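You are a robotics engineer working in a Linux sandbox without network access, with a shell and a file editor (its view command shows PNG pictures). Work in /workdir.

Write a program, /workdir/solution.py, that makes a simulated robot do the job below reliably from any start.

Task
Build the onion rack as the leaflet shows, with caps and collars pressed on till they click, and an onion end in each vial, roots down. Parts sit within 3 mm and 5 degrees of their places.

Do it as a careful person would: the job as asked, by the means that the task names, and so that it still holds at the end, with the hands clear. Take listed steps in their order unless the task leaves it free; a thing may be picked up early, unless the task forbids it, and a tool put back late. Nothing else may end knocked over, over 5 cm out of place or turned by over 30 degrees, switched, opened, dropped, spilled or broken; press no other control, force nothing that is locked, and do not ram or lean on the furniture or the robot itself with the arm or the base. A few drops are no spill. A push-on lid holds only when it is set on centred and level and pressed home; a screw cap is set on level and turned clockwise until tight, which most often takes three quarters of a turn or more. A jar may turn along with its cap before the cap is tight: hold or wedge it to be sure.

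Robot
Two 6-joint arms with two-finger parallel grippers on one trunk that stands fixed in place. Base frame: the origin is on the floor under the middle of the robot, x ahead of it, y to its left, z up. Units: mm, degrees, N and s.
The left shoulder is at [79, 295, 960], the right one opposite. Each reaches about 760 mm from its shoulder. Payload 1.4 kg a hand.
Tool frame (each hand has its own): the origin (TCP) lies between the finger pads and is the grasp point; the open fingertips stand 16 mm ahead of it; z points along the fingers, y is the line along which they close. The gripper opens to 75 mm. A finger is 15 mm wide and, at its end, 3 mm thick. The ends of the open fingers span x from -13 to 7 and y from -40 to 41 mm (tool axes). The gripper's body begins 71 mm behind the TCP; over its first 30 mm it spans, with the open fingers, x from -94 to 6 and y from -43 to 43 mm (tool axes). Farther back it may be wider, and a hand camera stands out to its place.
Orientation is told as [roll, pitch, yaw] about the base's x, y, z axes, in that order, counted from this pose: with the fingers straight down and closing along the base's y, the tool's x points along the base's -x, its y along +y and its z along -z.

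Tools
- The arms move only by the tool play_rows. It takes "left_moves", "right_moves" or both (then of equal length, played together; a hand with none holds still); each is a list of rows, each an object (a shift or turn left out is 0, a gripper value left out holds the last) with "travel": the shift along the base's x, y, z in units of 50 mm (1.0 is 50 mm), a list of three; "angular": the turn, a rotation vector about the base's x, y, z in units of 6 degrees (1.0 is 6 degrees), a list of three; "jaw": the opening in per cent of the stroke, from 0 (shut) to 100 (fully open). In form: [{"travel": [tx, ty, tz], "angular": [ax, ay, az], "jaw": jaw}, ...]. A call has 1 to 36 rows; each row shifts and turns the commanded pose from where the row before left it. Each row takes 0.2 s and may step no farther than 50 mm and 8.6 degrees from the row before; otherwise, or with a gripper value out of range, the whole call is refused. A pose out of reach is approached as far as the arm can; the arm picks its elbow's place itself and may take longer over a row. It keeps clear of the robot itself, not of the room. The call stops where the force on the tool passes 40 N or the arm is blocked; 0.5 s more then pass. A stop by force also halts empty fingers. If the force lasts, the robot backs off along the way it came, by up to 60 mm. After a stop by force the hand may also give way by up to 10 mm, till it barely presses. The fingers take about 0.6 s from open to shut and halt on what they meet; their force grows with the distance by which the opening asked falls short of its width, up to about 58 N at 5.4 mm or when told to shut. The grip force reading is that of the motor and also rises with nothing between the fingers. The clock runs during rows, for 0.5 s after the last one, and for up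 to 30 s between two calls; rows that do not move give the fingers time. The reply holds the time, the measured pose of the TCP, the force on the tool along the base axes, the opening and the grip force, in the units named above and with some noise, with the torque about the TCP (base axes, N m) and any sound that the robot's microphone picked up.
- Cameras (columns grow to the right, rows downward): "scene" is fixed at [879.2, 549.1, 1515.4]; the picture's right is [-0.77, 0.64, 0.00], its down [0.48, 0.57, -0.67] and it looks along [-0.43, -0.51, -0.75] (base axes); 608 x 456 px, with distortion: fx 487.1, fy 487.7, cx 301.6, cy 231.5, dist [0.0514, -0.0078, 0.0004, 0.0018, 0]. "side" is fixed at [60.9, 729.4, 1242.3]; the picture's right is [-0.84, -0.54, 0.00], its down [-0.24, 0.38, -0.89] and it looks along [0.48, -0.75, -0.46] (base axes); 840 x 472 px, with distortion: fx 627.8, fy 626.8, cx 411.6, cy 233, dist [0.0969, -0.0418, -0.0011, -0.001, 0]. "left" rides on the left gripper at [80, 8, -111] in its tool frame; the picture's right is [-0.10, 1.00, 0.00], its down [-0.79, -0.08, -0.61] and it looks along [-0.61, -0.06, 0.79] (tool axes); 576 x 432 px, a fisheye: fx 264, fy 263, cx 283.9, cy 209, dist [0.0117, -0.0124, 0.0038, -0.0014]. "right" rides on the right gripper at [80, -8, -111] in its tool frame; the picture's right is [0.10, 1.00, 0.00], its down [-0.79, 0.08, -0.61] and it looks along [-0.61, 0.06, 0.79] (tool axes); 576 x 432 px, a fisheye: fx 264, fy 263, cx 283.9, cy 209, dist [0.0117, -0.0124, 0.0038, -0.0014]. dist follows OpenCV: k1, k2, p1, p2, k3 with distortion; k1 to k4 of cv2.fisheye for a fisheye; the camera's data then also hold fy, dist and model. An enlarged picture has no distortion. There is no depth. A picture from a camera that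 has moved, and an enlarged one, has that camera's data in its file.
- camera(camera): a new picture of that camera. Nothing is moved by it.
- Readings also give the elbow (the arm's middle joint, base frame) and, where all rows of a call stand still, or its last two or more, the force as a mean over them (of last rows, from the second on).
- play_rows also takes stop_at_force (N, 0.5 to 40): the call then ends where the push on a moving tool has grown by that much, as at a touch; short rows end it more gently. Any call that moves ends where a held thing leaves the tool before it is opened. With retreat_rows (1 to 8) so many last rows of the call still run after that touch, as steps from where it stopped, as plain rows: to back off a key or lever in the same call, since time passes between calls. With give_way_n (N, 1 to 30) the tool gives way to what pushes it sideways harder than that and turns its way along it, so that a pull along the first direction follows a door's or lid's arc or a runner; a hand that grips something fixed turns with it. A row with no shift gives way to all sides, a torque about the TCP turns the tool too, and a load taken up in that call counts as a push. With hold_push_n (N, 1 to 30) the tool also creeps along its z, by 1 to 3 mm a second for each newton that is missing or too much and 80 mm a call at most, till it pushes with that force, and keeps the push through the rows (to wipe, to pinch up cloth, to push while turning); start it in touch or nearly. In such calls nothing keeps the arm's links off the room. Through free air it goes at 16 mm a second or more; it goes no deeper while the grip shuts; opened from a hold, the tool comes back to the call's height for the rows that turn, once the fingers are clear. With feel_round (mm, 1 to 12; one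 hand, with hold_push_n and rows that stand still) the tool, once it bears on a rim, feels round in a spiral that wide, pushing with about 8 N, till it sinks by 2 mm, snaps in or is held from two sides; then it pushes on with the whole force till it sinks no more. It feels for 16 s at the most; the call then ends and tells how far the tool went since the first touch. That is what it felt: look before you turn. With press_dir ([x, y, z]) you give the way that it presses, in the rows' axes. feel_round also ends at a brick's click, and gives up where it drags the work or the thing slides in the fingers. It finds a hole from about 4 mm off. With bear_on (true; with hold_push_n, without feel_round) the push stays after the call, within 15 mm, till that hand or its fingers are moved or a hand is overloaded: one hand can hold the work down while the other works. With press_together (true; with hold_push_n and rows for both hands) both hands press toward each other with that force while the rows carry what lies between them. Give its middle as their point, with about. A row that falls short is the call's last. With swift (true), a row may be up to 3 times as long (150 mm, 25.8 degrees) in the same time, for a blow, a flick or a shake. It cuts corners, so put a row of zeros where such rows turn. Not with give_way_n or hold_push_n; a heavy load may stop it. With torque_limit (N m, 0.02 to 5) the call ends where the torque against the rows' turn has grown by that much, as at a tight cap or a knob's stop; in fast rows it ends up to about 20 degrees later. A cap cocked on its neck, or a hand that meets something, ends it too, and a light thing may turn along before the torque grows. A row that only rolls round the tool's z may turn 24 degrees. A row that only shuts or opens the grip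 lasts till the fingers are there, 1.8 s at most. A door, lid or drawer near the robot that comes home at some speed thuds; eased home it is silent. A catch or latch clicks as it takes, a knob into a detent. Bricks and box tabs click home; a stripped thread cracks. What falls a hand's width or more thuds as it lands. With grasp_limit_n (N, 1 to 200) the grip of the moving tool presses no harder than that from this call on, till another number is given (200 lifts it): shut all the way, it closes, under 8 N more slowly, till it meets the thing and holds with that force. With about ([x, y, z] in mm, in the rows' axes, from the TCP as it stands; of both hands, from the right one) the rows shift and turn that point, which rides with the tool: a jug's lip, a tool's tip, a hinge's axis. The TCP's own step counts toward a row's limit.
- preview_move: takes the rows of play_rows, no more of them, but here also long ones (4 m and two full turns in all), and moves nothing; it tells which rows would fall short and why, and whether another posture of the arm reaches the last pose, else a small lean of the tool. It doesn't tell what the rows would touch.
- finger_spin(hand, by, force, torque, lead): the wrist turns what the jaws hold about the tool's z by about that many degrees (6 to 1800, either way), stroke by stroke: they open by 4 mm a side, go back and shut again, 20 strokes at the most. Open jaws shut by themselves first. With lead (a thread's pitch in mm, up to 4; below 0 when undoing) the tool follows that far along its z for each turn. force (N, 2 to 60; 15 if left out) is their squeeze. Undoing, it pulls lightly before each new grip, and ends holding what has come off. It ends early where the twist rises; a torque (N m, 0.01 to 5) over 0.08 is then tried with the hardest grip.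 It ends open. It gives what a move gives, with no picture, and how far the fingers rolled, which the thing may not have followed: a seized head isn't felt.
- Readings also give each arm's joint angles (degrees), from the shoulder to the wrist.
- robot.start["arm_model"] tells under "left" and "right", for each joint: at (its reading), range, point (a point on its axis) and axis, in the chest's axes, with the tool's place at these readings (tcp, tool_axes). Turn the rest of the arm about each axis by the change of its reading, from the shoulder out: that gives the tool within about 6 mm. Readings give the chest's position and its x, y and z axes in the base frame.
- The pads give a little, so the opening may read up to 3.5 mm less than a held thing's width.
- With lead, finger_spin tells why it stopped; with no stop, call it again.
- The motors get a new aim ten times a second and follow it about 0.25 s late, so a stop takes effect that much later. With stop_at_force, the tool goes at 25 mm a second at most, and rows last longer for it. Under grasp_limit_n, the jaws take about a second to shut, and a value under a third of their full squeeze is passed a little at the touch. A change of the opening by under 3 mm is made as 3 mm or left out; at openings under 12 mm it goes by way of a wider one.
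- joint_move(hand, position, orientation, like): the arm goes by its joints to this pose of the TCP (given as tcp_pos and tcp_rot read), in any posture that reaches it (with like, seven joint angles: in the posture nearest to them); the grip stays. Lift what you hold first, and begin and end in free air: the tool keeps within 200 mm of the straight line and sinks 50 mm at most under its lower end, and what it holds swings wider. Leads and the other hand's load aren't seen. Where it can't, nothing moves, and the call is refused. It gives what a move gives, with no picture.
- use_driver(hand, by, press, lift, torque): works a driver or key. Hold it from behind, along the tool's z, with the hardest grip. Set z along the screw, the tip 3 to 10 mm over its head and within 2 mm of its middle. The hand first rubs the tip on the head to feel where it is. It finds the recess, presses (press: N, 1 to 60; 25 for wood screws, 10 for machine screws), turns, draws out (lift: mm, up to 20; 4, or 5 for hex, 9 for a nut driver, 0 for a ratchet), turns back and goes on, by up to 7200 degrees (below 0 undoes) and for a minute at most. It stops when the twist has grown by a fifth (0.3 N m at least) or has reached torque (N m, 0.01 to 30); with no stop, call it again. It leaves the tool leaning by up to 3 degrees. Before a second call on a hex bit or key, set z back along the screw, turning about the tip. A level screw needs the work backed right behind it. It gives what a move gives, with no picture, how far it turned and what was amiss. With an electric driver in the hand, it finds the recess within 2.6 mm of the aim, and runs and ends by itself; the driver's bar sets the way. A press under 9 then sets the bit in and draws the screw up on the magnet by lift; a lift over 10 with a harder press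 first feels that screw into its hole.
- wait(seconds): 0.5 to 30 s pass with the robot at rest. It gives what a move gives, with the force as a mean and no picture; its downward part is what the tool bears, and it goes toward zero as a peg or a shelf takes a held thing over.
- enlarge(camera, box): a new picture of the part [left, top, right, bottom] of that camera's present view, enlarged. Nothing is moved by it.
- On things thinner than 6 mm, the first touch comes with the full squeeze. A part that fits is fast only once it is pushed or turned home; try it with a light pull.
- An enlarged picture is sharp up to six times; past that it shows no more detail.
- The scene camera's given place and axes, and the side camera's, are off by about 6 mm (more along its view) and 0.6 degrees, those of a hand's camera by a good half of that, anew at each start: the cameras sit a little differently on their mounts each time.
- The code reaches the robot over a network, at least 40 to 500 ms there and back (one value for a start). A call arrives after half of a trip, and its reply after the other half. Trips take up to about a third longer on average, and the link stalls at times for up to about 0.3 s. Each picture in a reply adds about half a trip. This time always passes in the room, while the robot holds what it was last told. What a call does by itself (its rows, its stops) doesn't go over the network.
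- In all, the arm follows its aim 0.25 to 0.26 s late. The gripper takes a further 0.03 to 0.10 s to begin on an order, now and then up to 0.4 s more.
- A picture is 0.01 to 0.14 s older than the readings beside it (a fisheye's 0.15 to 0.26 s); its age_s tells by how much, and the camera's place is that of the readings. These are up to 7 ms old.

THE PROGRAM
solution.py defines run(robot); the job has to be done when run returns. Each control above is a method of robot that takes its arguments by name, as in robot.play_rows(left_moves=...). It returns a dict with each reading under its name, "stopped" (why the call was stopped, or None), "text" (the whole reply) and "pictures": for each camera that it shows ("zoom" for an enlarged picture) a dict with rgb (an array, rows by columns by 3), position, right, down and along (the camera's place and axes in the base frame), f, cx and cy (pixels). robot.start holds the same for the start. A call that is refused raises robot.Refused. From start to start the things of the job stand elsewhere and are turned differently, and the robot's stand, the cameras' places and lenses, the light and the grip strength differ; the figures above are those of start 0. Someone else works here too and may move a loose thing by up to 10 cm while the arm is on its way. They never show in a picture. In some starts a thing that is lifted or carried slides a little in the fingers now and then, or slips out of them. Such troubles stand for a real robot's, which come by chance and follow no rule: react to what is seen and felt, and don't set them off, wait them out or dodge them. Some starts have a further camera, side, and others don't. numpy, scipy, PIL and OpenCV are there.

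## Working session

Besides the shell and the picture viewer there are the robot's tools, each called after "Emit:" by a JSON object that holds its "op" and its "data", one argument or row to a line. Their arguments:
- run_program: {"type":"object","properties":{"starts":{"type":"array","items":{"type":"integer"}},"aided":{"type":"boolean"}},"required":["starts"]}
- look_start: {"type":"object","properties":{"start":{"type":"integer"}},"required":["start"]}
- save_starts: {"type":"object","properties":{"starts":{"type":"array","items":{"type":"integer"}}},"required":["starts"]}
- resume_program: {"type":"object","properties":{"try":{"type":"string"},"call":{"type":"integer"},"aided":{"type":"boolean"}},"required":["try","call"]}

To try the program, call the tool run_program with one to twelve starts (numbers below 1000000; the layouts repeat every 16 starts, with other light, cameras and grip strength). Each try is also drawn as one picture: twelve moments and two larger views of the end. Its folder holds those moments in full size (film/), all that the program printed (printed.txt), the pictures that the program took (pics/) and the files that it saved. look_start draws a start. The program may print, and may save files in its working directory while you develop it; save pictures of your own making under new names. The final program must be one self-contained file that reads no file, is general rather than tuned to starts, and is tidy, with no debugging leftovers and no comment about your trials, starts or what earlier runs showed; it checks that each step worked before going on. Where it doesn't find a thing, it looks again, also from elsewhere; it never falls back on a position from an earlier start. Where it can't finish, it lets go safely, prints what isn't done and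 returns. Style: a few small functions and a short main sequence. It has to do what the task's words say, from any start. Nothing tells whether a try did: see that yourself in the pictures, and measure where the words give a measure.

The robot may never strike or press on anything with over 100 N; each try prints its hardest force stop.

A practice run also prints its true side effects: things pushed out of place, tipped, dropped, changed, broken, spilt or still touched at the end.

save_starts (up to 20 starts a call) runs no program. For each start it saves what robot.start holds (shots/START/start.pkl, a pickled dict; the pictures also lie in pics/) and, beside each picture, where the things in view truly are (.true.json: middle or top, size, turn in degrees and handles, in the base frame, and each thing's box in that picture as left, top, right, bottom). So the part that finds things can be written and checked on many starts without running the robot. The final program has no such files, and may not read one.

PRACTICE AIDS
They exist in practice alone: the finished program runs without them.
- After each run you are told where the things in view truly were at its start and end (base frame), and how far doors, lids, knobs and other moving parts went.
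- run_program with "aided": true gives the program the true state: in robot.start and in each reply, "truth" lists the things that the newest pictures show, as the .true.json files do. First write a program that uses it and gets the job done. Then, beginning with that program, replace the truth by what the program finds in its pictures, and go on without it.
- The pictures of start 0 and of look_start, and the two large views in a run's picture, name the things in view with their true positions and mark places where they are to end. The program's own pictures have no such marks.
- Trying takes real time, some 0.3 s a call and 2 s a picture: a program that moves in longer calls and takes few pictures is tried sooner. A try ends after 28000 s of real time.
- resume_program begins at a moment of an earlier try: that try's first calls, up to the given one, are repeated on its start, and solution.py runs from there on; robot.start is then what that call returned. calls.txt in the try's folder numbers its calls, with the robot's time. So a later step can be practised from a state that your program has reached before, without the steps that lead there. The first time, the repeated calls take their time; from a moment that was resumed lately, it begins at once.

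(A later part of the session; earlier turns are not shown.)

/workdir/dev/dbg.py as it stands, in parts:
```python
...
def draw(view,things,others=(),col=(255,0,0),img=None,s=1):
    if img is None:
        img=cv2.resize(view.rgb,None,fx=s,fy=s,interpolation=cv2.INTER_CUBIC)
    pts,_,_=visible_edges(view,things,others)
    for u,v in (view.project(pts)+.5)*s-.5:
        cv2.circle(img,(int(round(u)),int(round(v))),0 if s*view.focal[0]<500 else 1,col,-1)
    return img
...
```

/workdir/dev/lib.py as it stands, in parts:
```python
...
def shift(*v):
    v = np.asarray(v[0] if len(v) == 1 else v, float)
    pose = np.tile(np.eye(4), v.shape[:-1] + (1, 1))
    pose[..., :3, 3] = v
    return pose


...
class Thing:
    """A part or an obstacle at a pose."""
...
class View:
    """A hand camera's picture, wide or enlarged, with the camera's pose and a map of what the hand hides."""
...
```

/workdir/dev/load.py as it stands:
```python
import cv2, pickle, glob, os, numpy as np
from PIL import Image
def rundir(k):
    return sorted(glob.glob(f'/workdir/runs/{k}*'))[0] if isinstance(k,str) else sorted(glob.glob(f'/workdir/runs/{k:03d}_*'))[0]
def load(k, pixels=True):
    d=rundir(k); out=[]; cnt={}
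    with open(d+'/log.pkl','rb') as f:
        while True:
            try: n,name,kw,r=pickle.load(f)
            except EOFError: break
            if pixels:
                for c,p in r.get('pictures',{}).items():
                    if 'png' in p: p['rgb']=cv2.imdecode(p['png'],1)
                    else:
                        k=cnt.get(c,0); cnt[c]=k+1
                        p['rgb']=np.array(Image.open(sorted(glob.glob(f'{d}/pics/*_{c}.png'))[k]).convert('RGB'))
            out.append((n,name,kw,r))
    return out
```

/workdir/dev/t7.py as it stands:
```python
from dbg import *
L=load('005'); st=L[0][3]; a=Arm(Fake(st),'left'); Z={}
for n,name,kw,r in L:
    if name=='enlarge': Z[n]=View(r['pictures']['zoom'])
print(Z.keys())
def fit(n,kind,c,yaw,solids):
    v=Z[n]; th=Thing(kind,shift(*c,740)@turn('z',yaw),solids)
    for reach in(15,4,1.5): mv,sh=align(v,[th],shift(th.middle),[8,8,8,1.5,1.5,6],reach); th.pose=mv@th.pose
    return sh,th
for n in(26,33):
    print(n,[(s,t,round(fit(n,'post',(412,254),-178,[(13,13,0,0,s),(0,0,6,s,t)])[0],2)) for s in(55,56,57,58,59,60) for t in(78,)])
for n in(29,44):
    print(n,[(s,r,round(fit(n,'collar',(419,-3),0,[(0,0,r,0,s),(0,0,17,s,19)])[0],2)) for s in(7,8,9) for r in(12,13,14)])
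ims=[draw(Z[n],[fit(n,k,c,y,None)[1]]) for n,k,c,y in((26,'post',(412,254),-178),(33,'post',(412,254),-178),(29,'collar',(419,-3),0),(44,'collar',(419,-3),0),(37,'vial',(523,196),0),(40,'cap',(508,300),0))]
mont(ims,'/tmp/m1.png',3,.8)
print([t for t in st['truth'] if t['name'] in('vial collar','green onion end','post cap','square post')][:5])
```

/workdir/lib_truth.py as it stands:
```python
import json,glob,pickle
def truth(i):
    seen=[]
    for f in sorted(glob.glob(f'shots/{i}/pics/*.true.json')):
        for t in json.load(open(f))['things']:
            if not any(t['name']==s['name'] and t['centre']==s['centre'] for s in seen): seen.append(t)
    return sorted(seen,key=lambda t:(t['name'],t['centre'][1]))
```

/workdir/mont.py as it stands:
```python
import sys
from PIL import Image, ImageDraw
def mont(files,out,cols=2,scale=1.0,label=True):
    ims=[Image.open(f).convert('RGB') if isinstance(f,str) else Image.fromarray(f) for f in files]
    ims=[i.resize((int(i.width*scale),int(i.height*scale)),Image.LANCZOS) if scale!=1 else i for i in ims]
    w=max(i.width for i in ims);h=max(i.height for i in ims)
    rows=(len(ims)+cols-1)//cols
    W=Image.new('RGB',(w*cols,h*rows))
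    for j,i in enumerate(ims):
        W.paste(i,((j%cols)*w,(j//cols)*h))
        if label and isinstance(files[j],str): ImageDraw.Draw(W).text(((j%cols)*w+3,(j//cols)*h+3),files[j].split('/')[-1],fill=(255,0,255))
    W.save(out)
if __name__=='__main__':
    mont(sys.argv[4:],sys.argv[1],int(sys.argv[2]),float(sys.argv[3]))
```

View /tmp/m1.png

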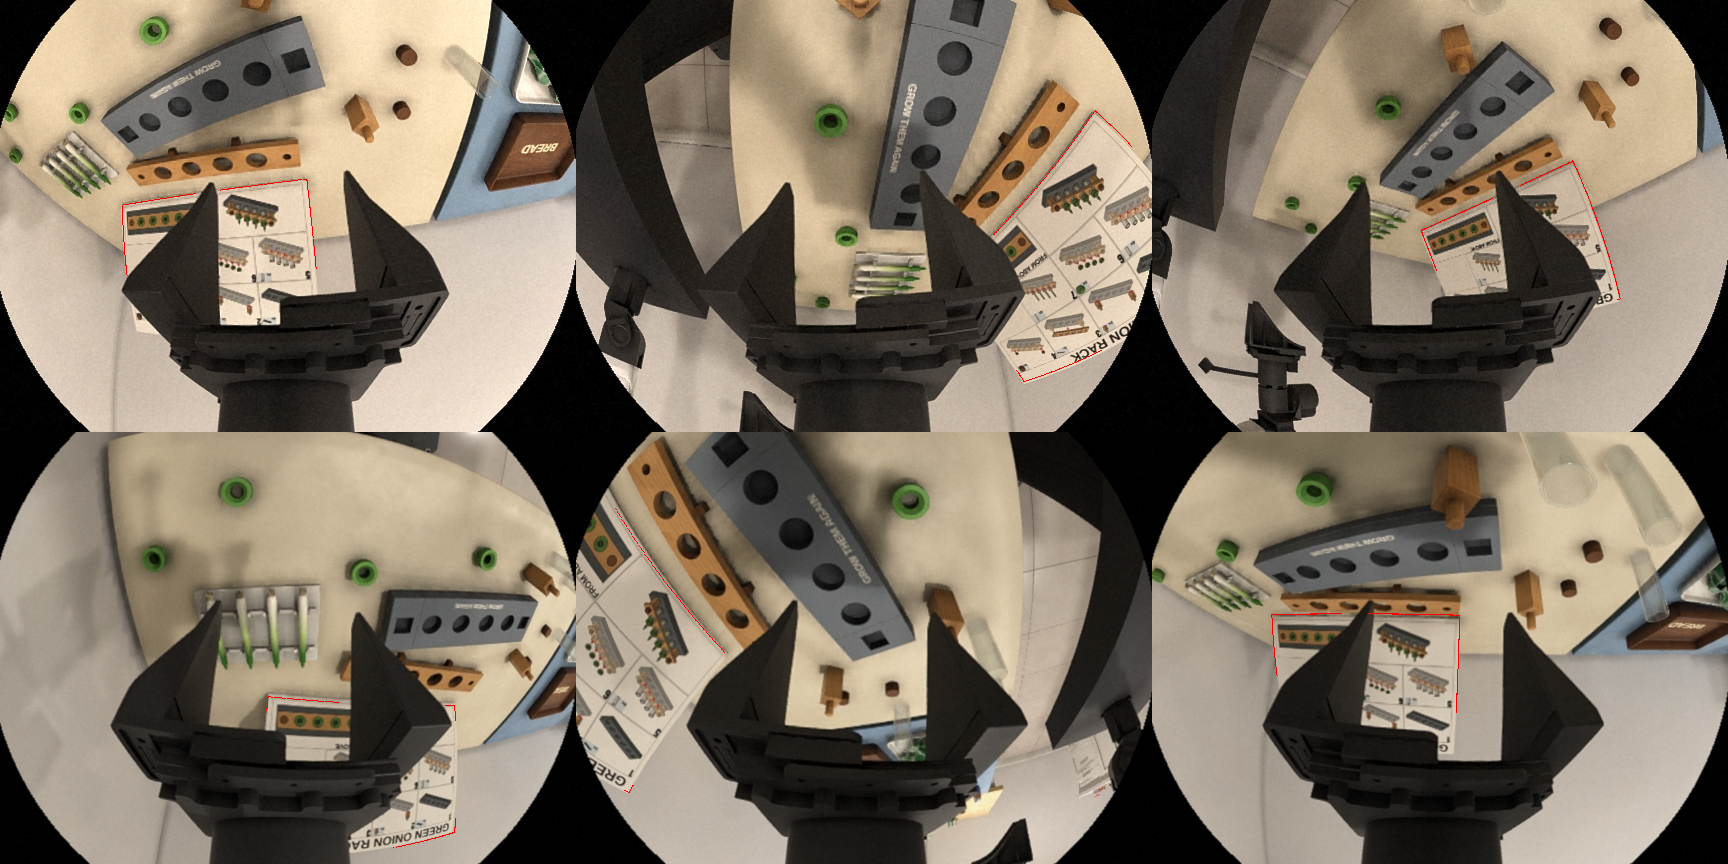

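```bash
cd /workdir/dev && sed -i 's/for n in(26,33)/for n in(22,29)/; s/for n in(29,44)/for n in(25,38)/; s/((26,.post.,(412,254),-178),(33,/((22,"post",(412,254),-178),(29,/; s/(29,.collar.,(419,-3),0),(44,/(25,"collar",(419,-3),0),(38,/; s/(37,.vial./(32,"vial"/; s/(40,.cap./(35,"cap"/' t7.py && python3 t7.py
cat > t6.py <<'EOF'
from dbg import *
import pickle
ims=[]
box=[Thing('x',shift(*map(float,sys.argv[1:4])),[(float(sys.argv[4]),float(sys.argv[5]),0,0,float(sys.argv[6]))])]
for i,c in((0,'scene'),(0,'side'),(3,'scene'),(5,'scene'),(7,'scene'),(9,'scene')):
    st=pickle.load(open(f'../shots/{i}/start.pkl','rb')); v=View(st['pictures'][c]); v.rgb=(255*(v.rgb/255)**.5).astype(np.uint8); ims.append(draw(v,box)[:,-608:])
mont(ims,'/tmp/m2.png',3,1)
EOF
python3 t6.py 0 0 830 150 400 60
```

```text
dict_keys([2, 4, 6, 8, 11, 13, 15, 17, 19, 21, 22, 23, 24, 25, 26, 29, 32, 35, 38, 41])
22 [(55, 78, 0.7), (56, 78, 0.7), (57, 78, 0.83), (58, 78, 0.85), (59, 78, 0.83), (60, 78, 0.83)]
29 [(55, 78, 0.71), (56, 78, 0.75), (57, 78, 0.72), (58, 78, 0.79), (59, 78, 0.73), (60, 78, 0.73)]
25 [(7, 12, 0.77), (7, 13, 0.74), (7, 14, 0.69), (8, 12, 0.66), (8, 13, 0.73), (8, 14, 0.65), (9, 12, 0.61), (9, 13, 0.59), (9, 14, 0.57)]
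38 [(7, 12, 0.81), (7, 13, 0.81), (7, 14, 0.77), (8, 12, 0.87), (8, 13, 0.87), (8, 14, 0.83), (9, 12, 0.73), (9, 13, 0.7), (9, 14, 0.69)]Traceback (most recent call last):
  File "/workdir/dev/t7.py", line 16, in <module>
    print([t for t in st['truth'] if t['name'] in('vial collar','green onion end','post cap','square post')][:5])
                      ~~^^^^^^^^^
KeyError: 'truth'
```

View /tmp/m1.png

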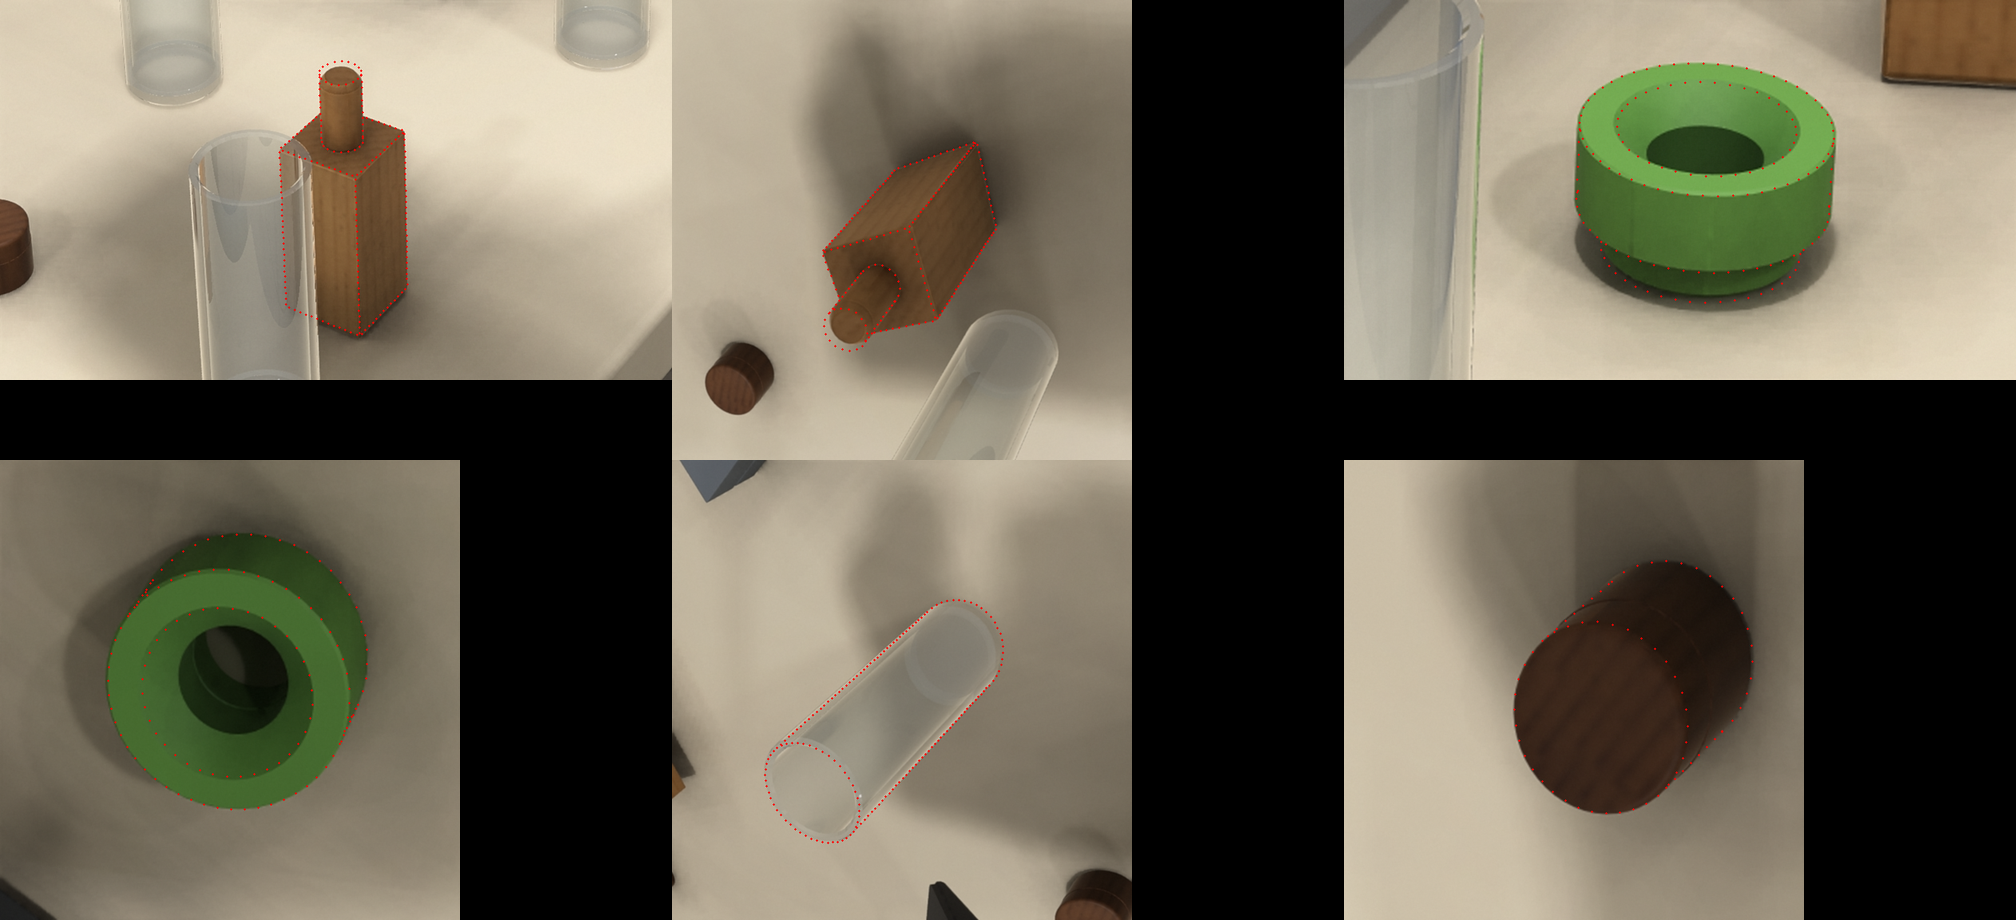

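View /tmp/m2.png

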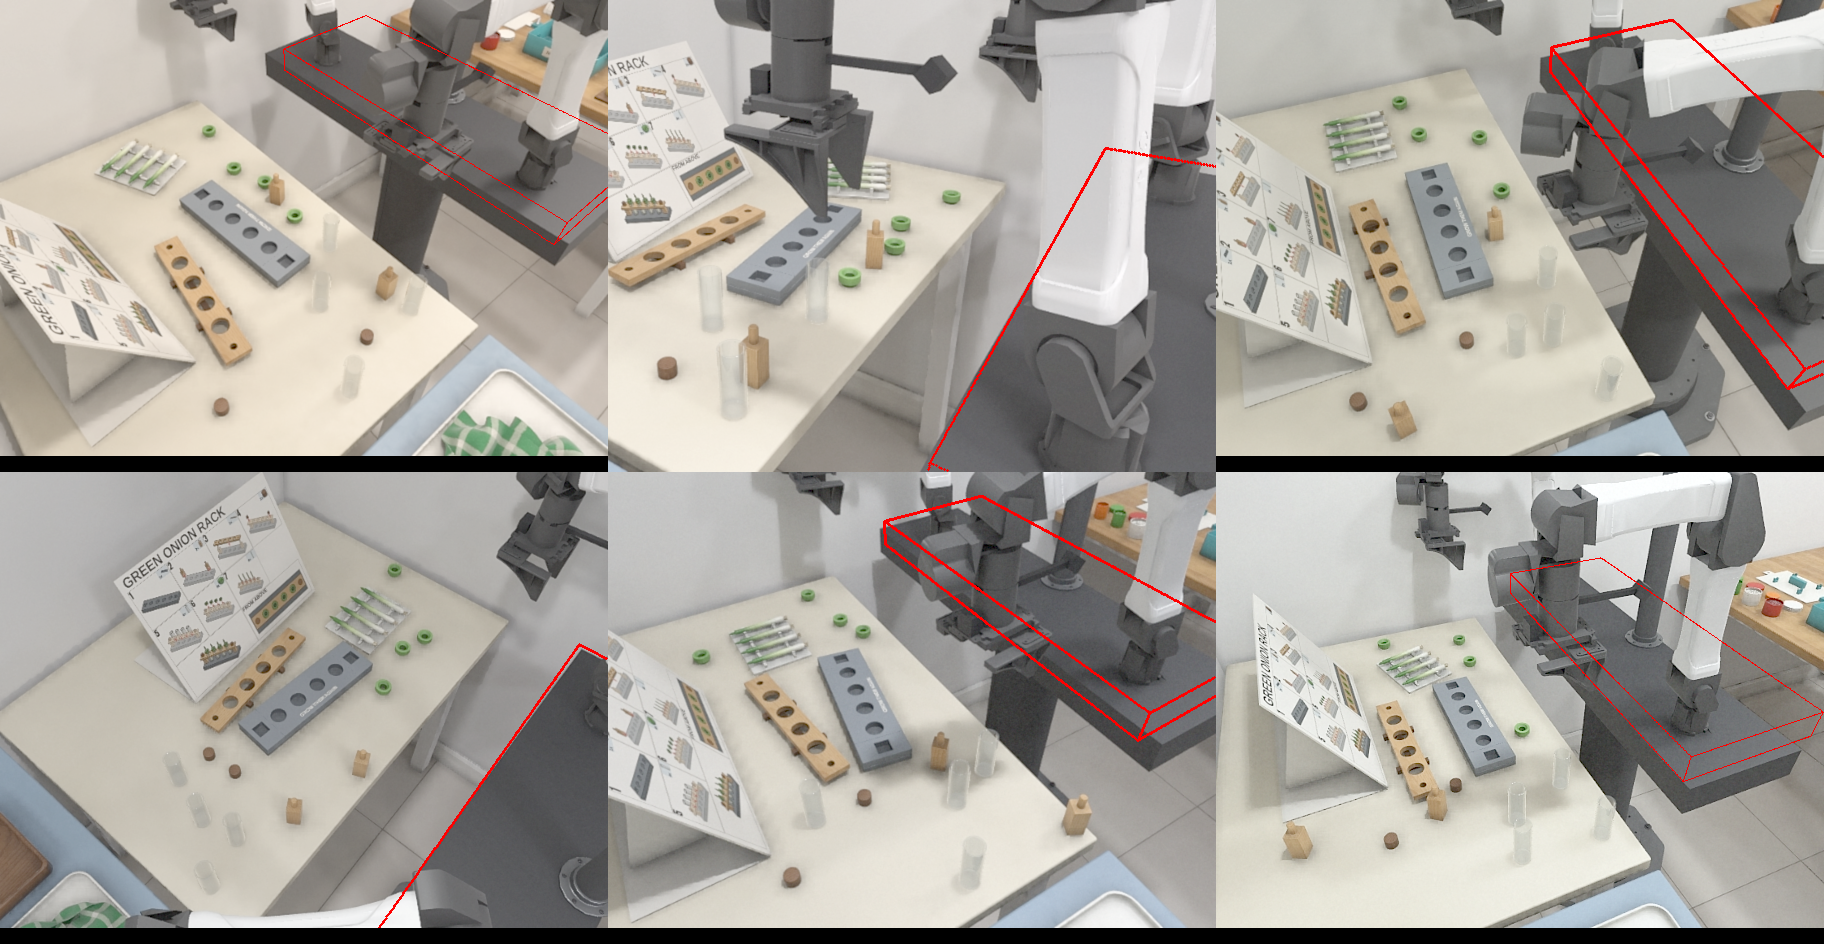

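```bash
cd /workdir/dev && sed -i 's/(0,.scene.),(0,.side.),(3,.scene.),(5,.scene.),(7,.scene.),(9,.scene.)/(0,"scene"),(0,"side"),(9,"scene")/' t6.py && python3 t6.py 0 0 785 160 420 60; cd ..; python3 - <<'EOF'
from lib_truth import truth
for t in truth(0):
    print({k:v for k,v in t.items() if k!='box'})
EOF
```

```text
{'name': 'green onion end', 'centre': [616.0, -420.0, 759.0], 'size': [12.0, 12.0, 135.0], 'yaw': -66.0, 'tilt': 90, 'foot_top_z': [751.0, 767.0]}
{'name': 'green onion end', 'centre': [599.0, -383.0, 759.0], 'size': [12.0, 12.0, 135.0], 'yaw': -66.0, 'tilt': 90, 'foot_top_z': [751.0, 767.0]}
{'name': 'green onion end', 'centre': [583.0, -347.0, 759.0], 'size': [12.0, 12.0, 135.0], 'yaw': -66.0, 'tilt': 90, 'foot_top_z': [751.0, 767.0]}
{'name': 'green onion end', 'centre': [566.0, -311.0, 759.0], 'size': [12.0, 12.0, 135.0], 'yaw': -66.0, 'tilt': 90, 'foot_top_z': [751.0, 767.0]}
{'name': 'growing vial', 'centre': [415.0, 102.0, 784.0], 'size': [32.0, 32.0, 88.0], 'yaw': -112.0, 'tilt': 0, 'foot_top_z': [740.0, 828.0]}
{'name': 'growing vial', 'centre': [523.0, 196.0, 784.0], 'size': [32.0, 32.0, 88.0], 'yaw': 36.0, 'tilt': 0, 'foot_top_z': [740.0, 828.0]}
{'name': 'growing vial', 'centre': [402.0, 308.0, 784.0], 'size': [32.0, 32.0, 88.0], 'yaw': -152.0, 'tilt': 0, 'foot_top_z': [740.0, 828.0]}
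{'name': 'growing vial', 'centre': [594.0, 347.0, 784.0], 'size': [32.0, 32.0, 88.0], 'yaw': -93.0, 'tilt': 0, 'foot_top_z': [740.0, 828.0]}
{'name': 'post cap', 'centre': [772.0, 238.0, 749.0], 'size': [24.0, 24.0, 18.0], 'yaw': -21.0, 'tilt': 0, 'foot_top_z': [740.0, 758.0]}
{'name': 'post cap', 'centre': [508.0, 300.0, 749.0], 'size': [24.0, 24.0, 18.0], 'yaw': -124.0, 'tilt': 0, 'foot_top_z': [740.0, 758.0]}
{'name': 'slate base', 'centre': [530.0, -42.0, 754.0], 'size': [310.0, 90.0, 28.0], 'yaw': -85.0, 'tilt': 0, 'foot_top_z': [740.0, 768.0]}
{'name': 'square post', 'centre': [413.0, -72.0, 780.0], 'size': [26.0, 26.0, 80.0], 'yaw': -63.0, 'tilt': 0, 'foot_top_z': [740.0, 820.0]}
{'name': 'square post', 'centre': [412.0, 254.0, 780.0], 'size': [26.0, 26.0, 80.0], 'yaw': -178.0, 'tilt': 0, 'foot_top_z': [740.0, 820.0]}
{'name': 'vial collar', 'centre': [429.0, -215.0, 749.0], 'size': [34.0, 34.0, 19.0], 'yaw': -176.0, 'tilt': 0, 'foot_top_z': [740.0, 759.0]}
{'name': 'vial collar', 'centre': [419.0, -3.0, 749.0], 'size': [34.0, 34.0, 19.0], 'yaw': -123.0, 'tilt': 0, 'foot_top_z': [740.0, 759.0]}
{'name': 'vial rail', 'centre': [686.0, 40.0, 758.0], 'size': [304.0, 50.0, 12.0], 'yaw': -96.0, 'tilt': 0, 'foot_top_z': [752.0, 764.0]}
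```

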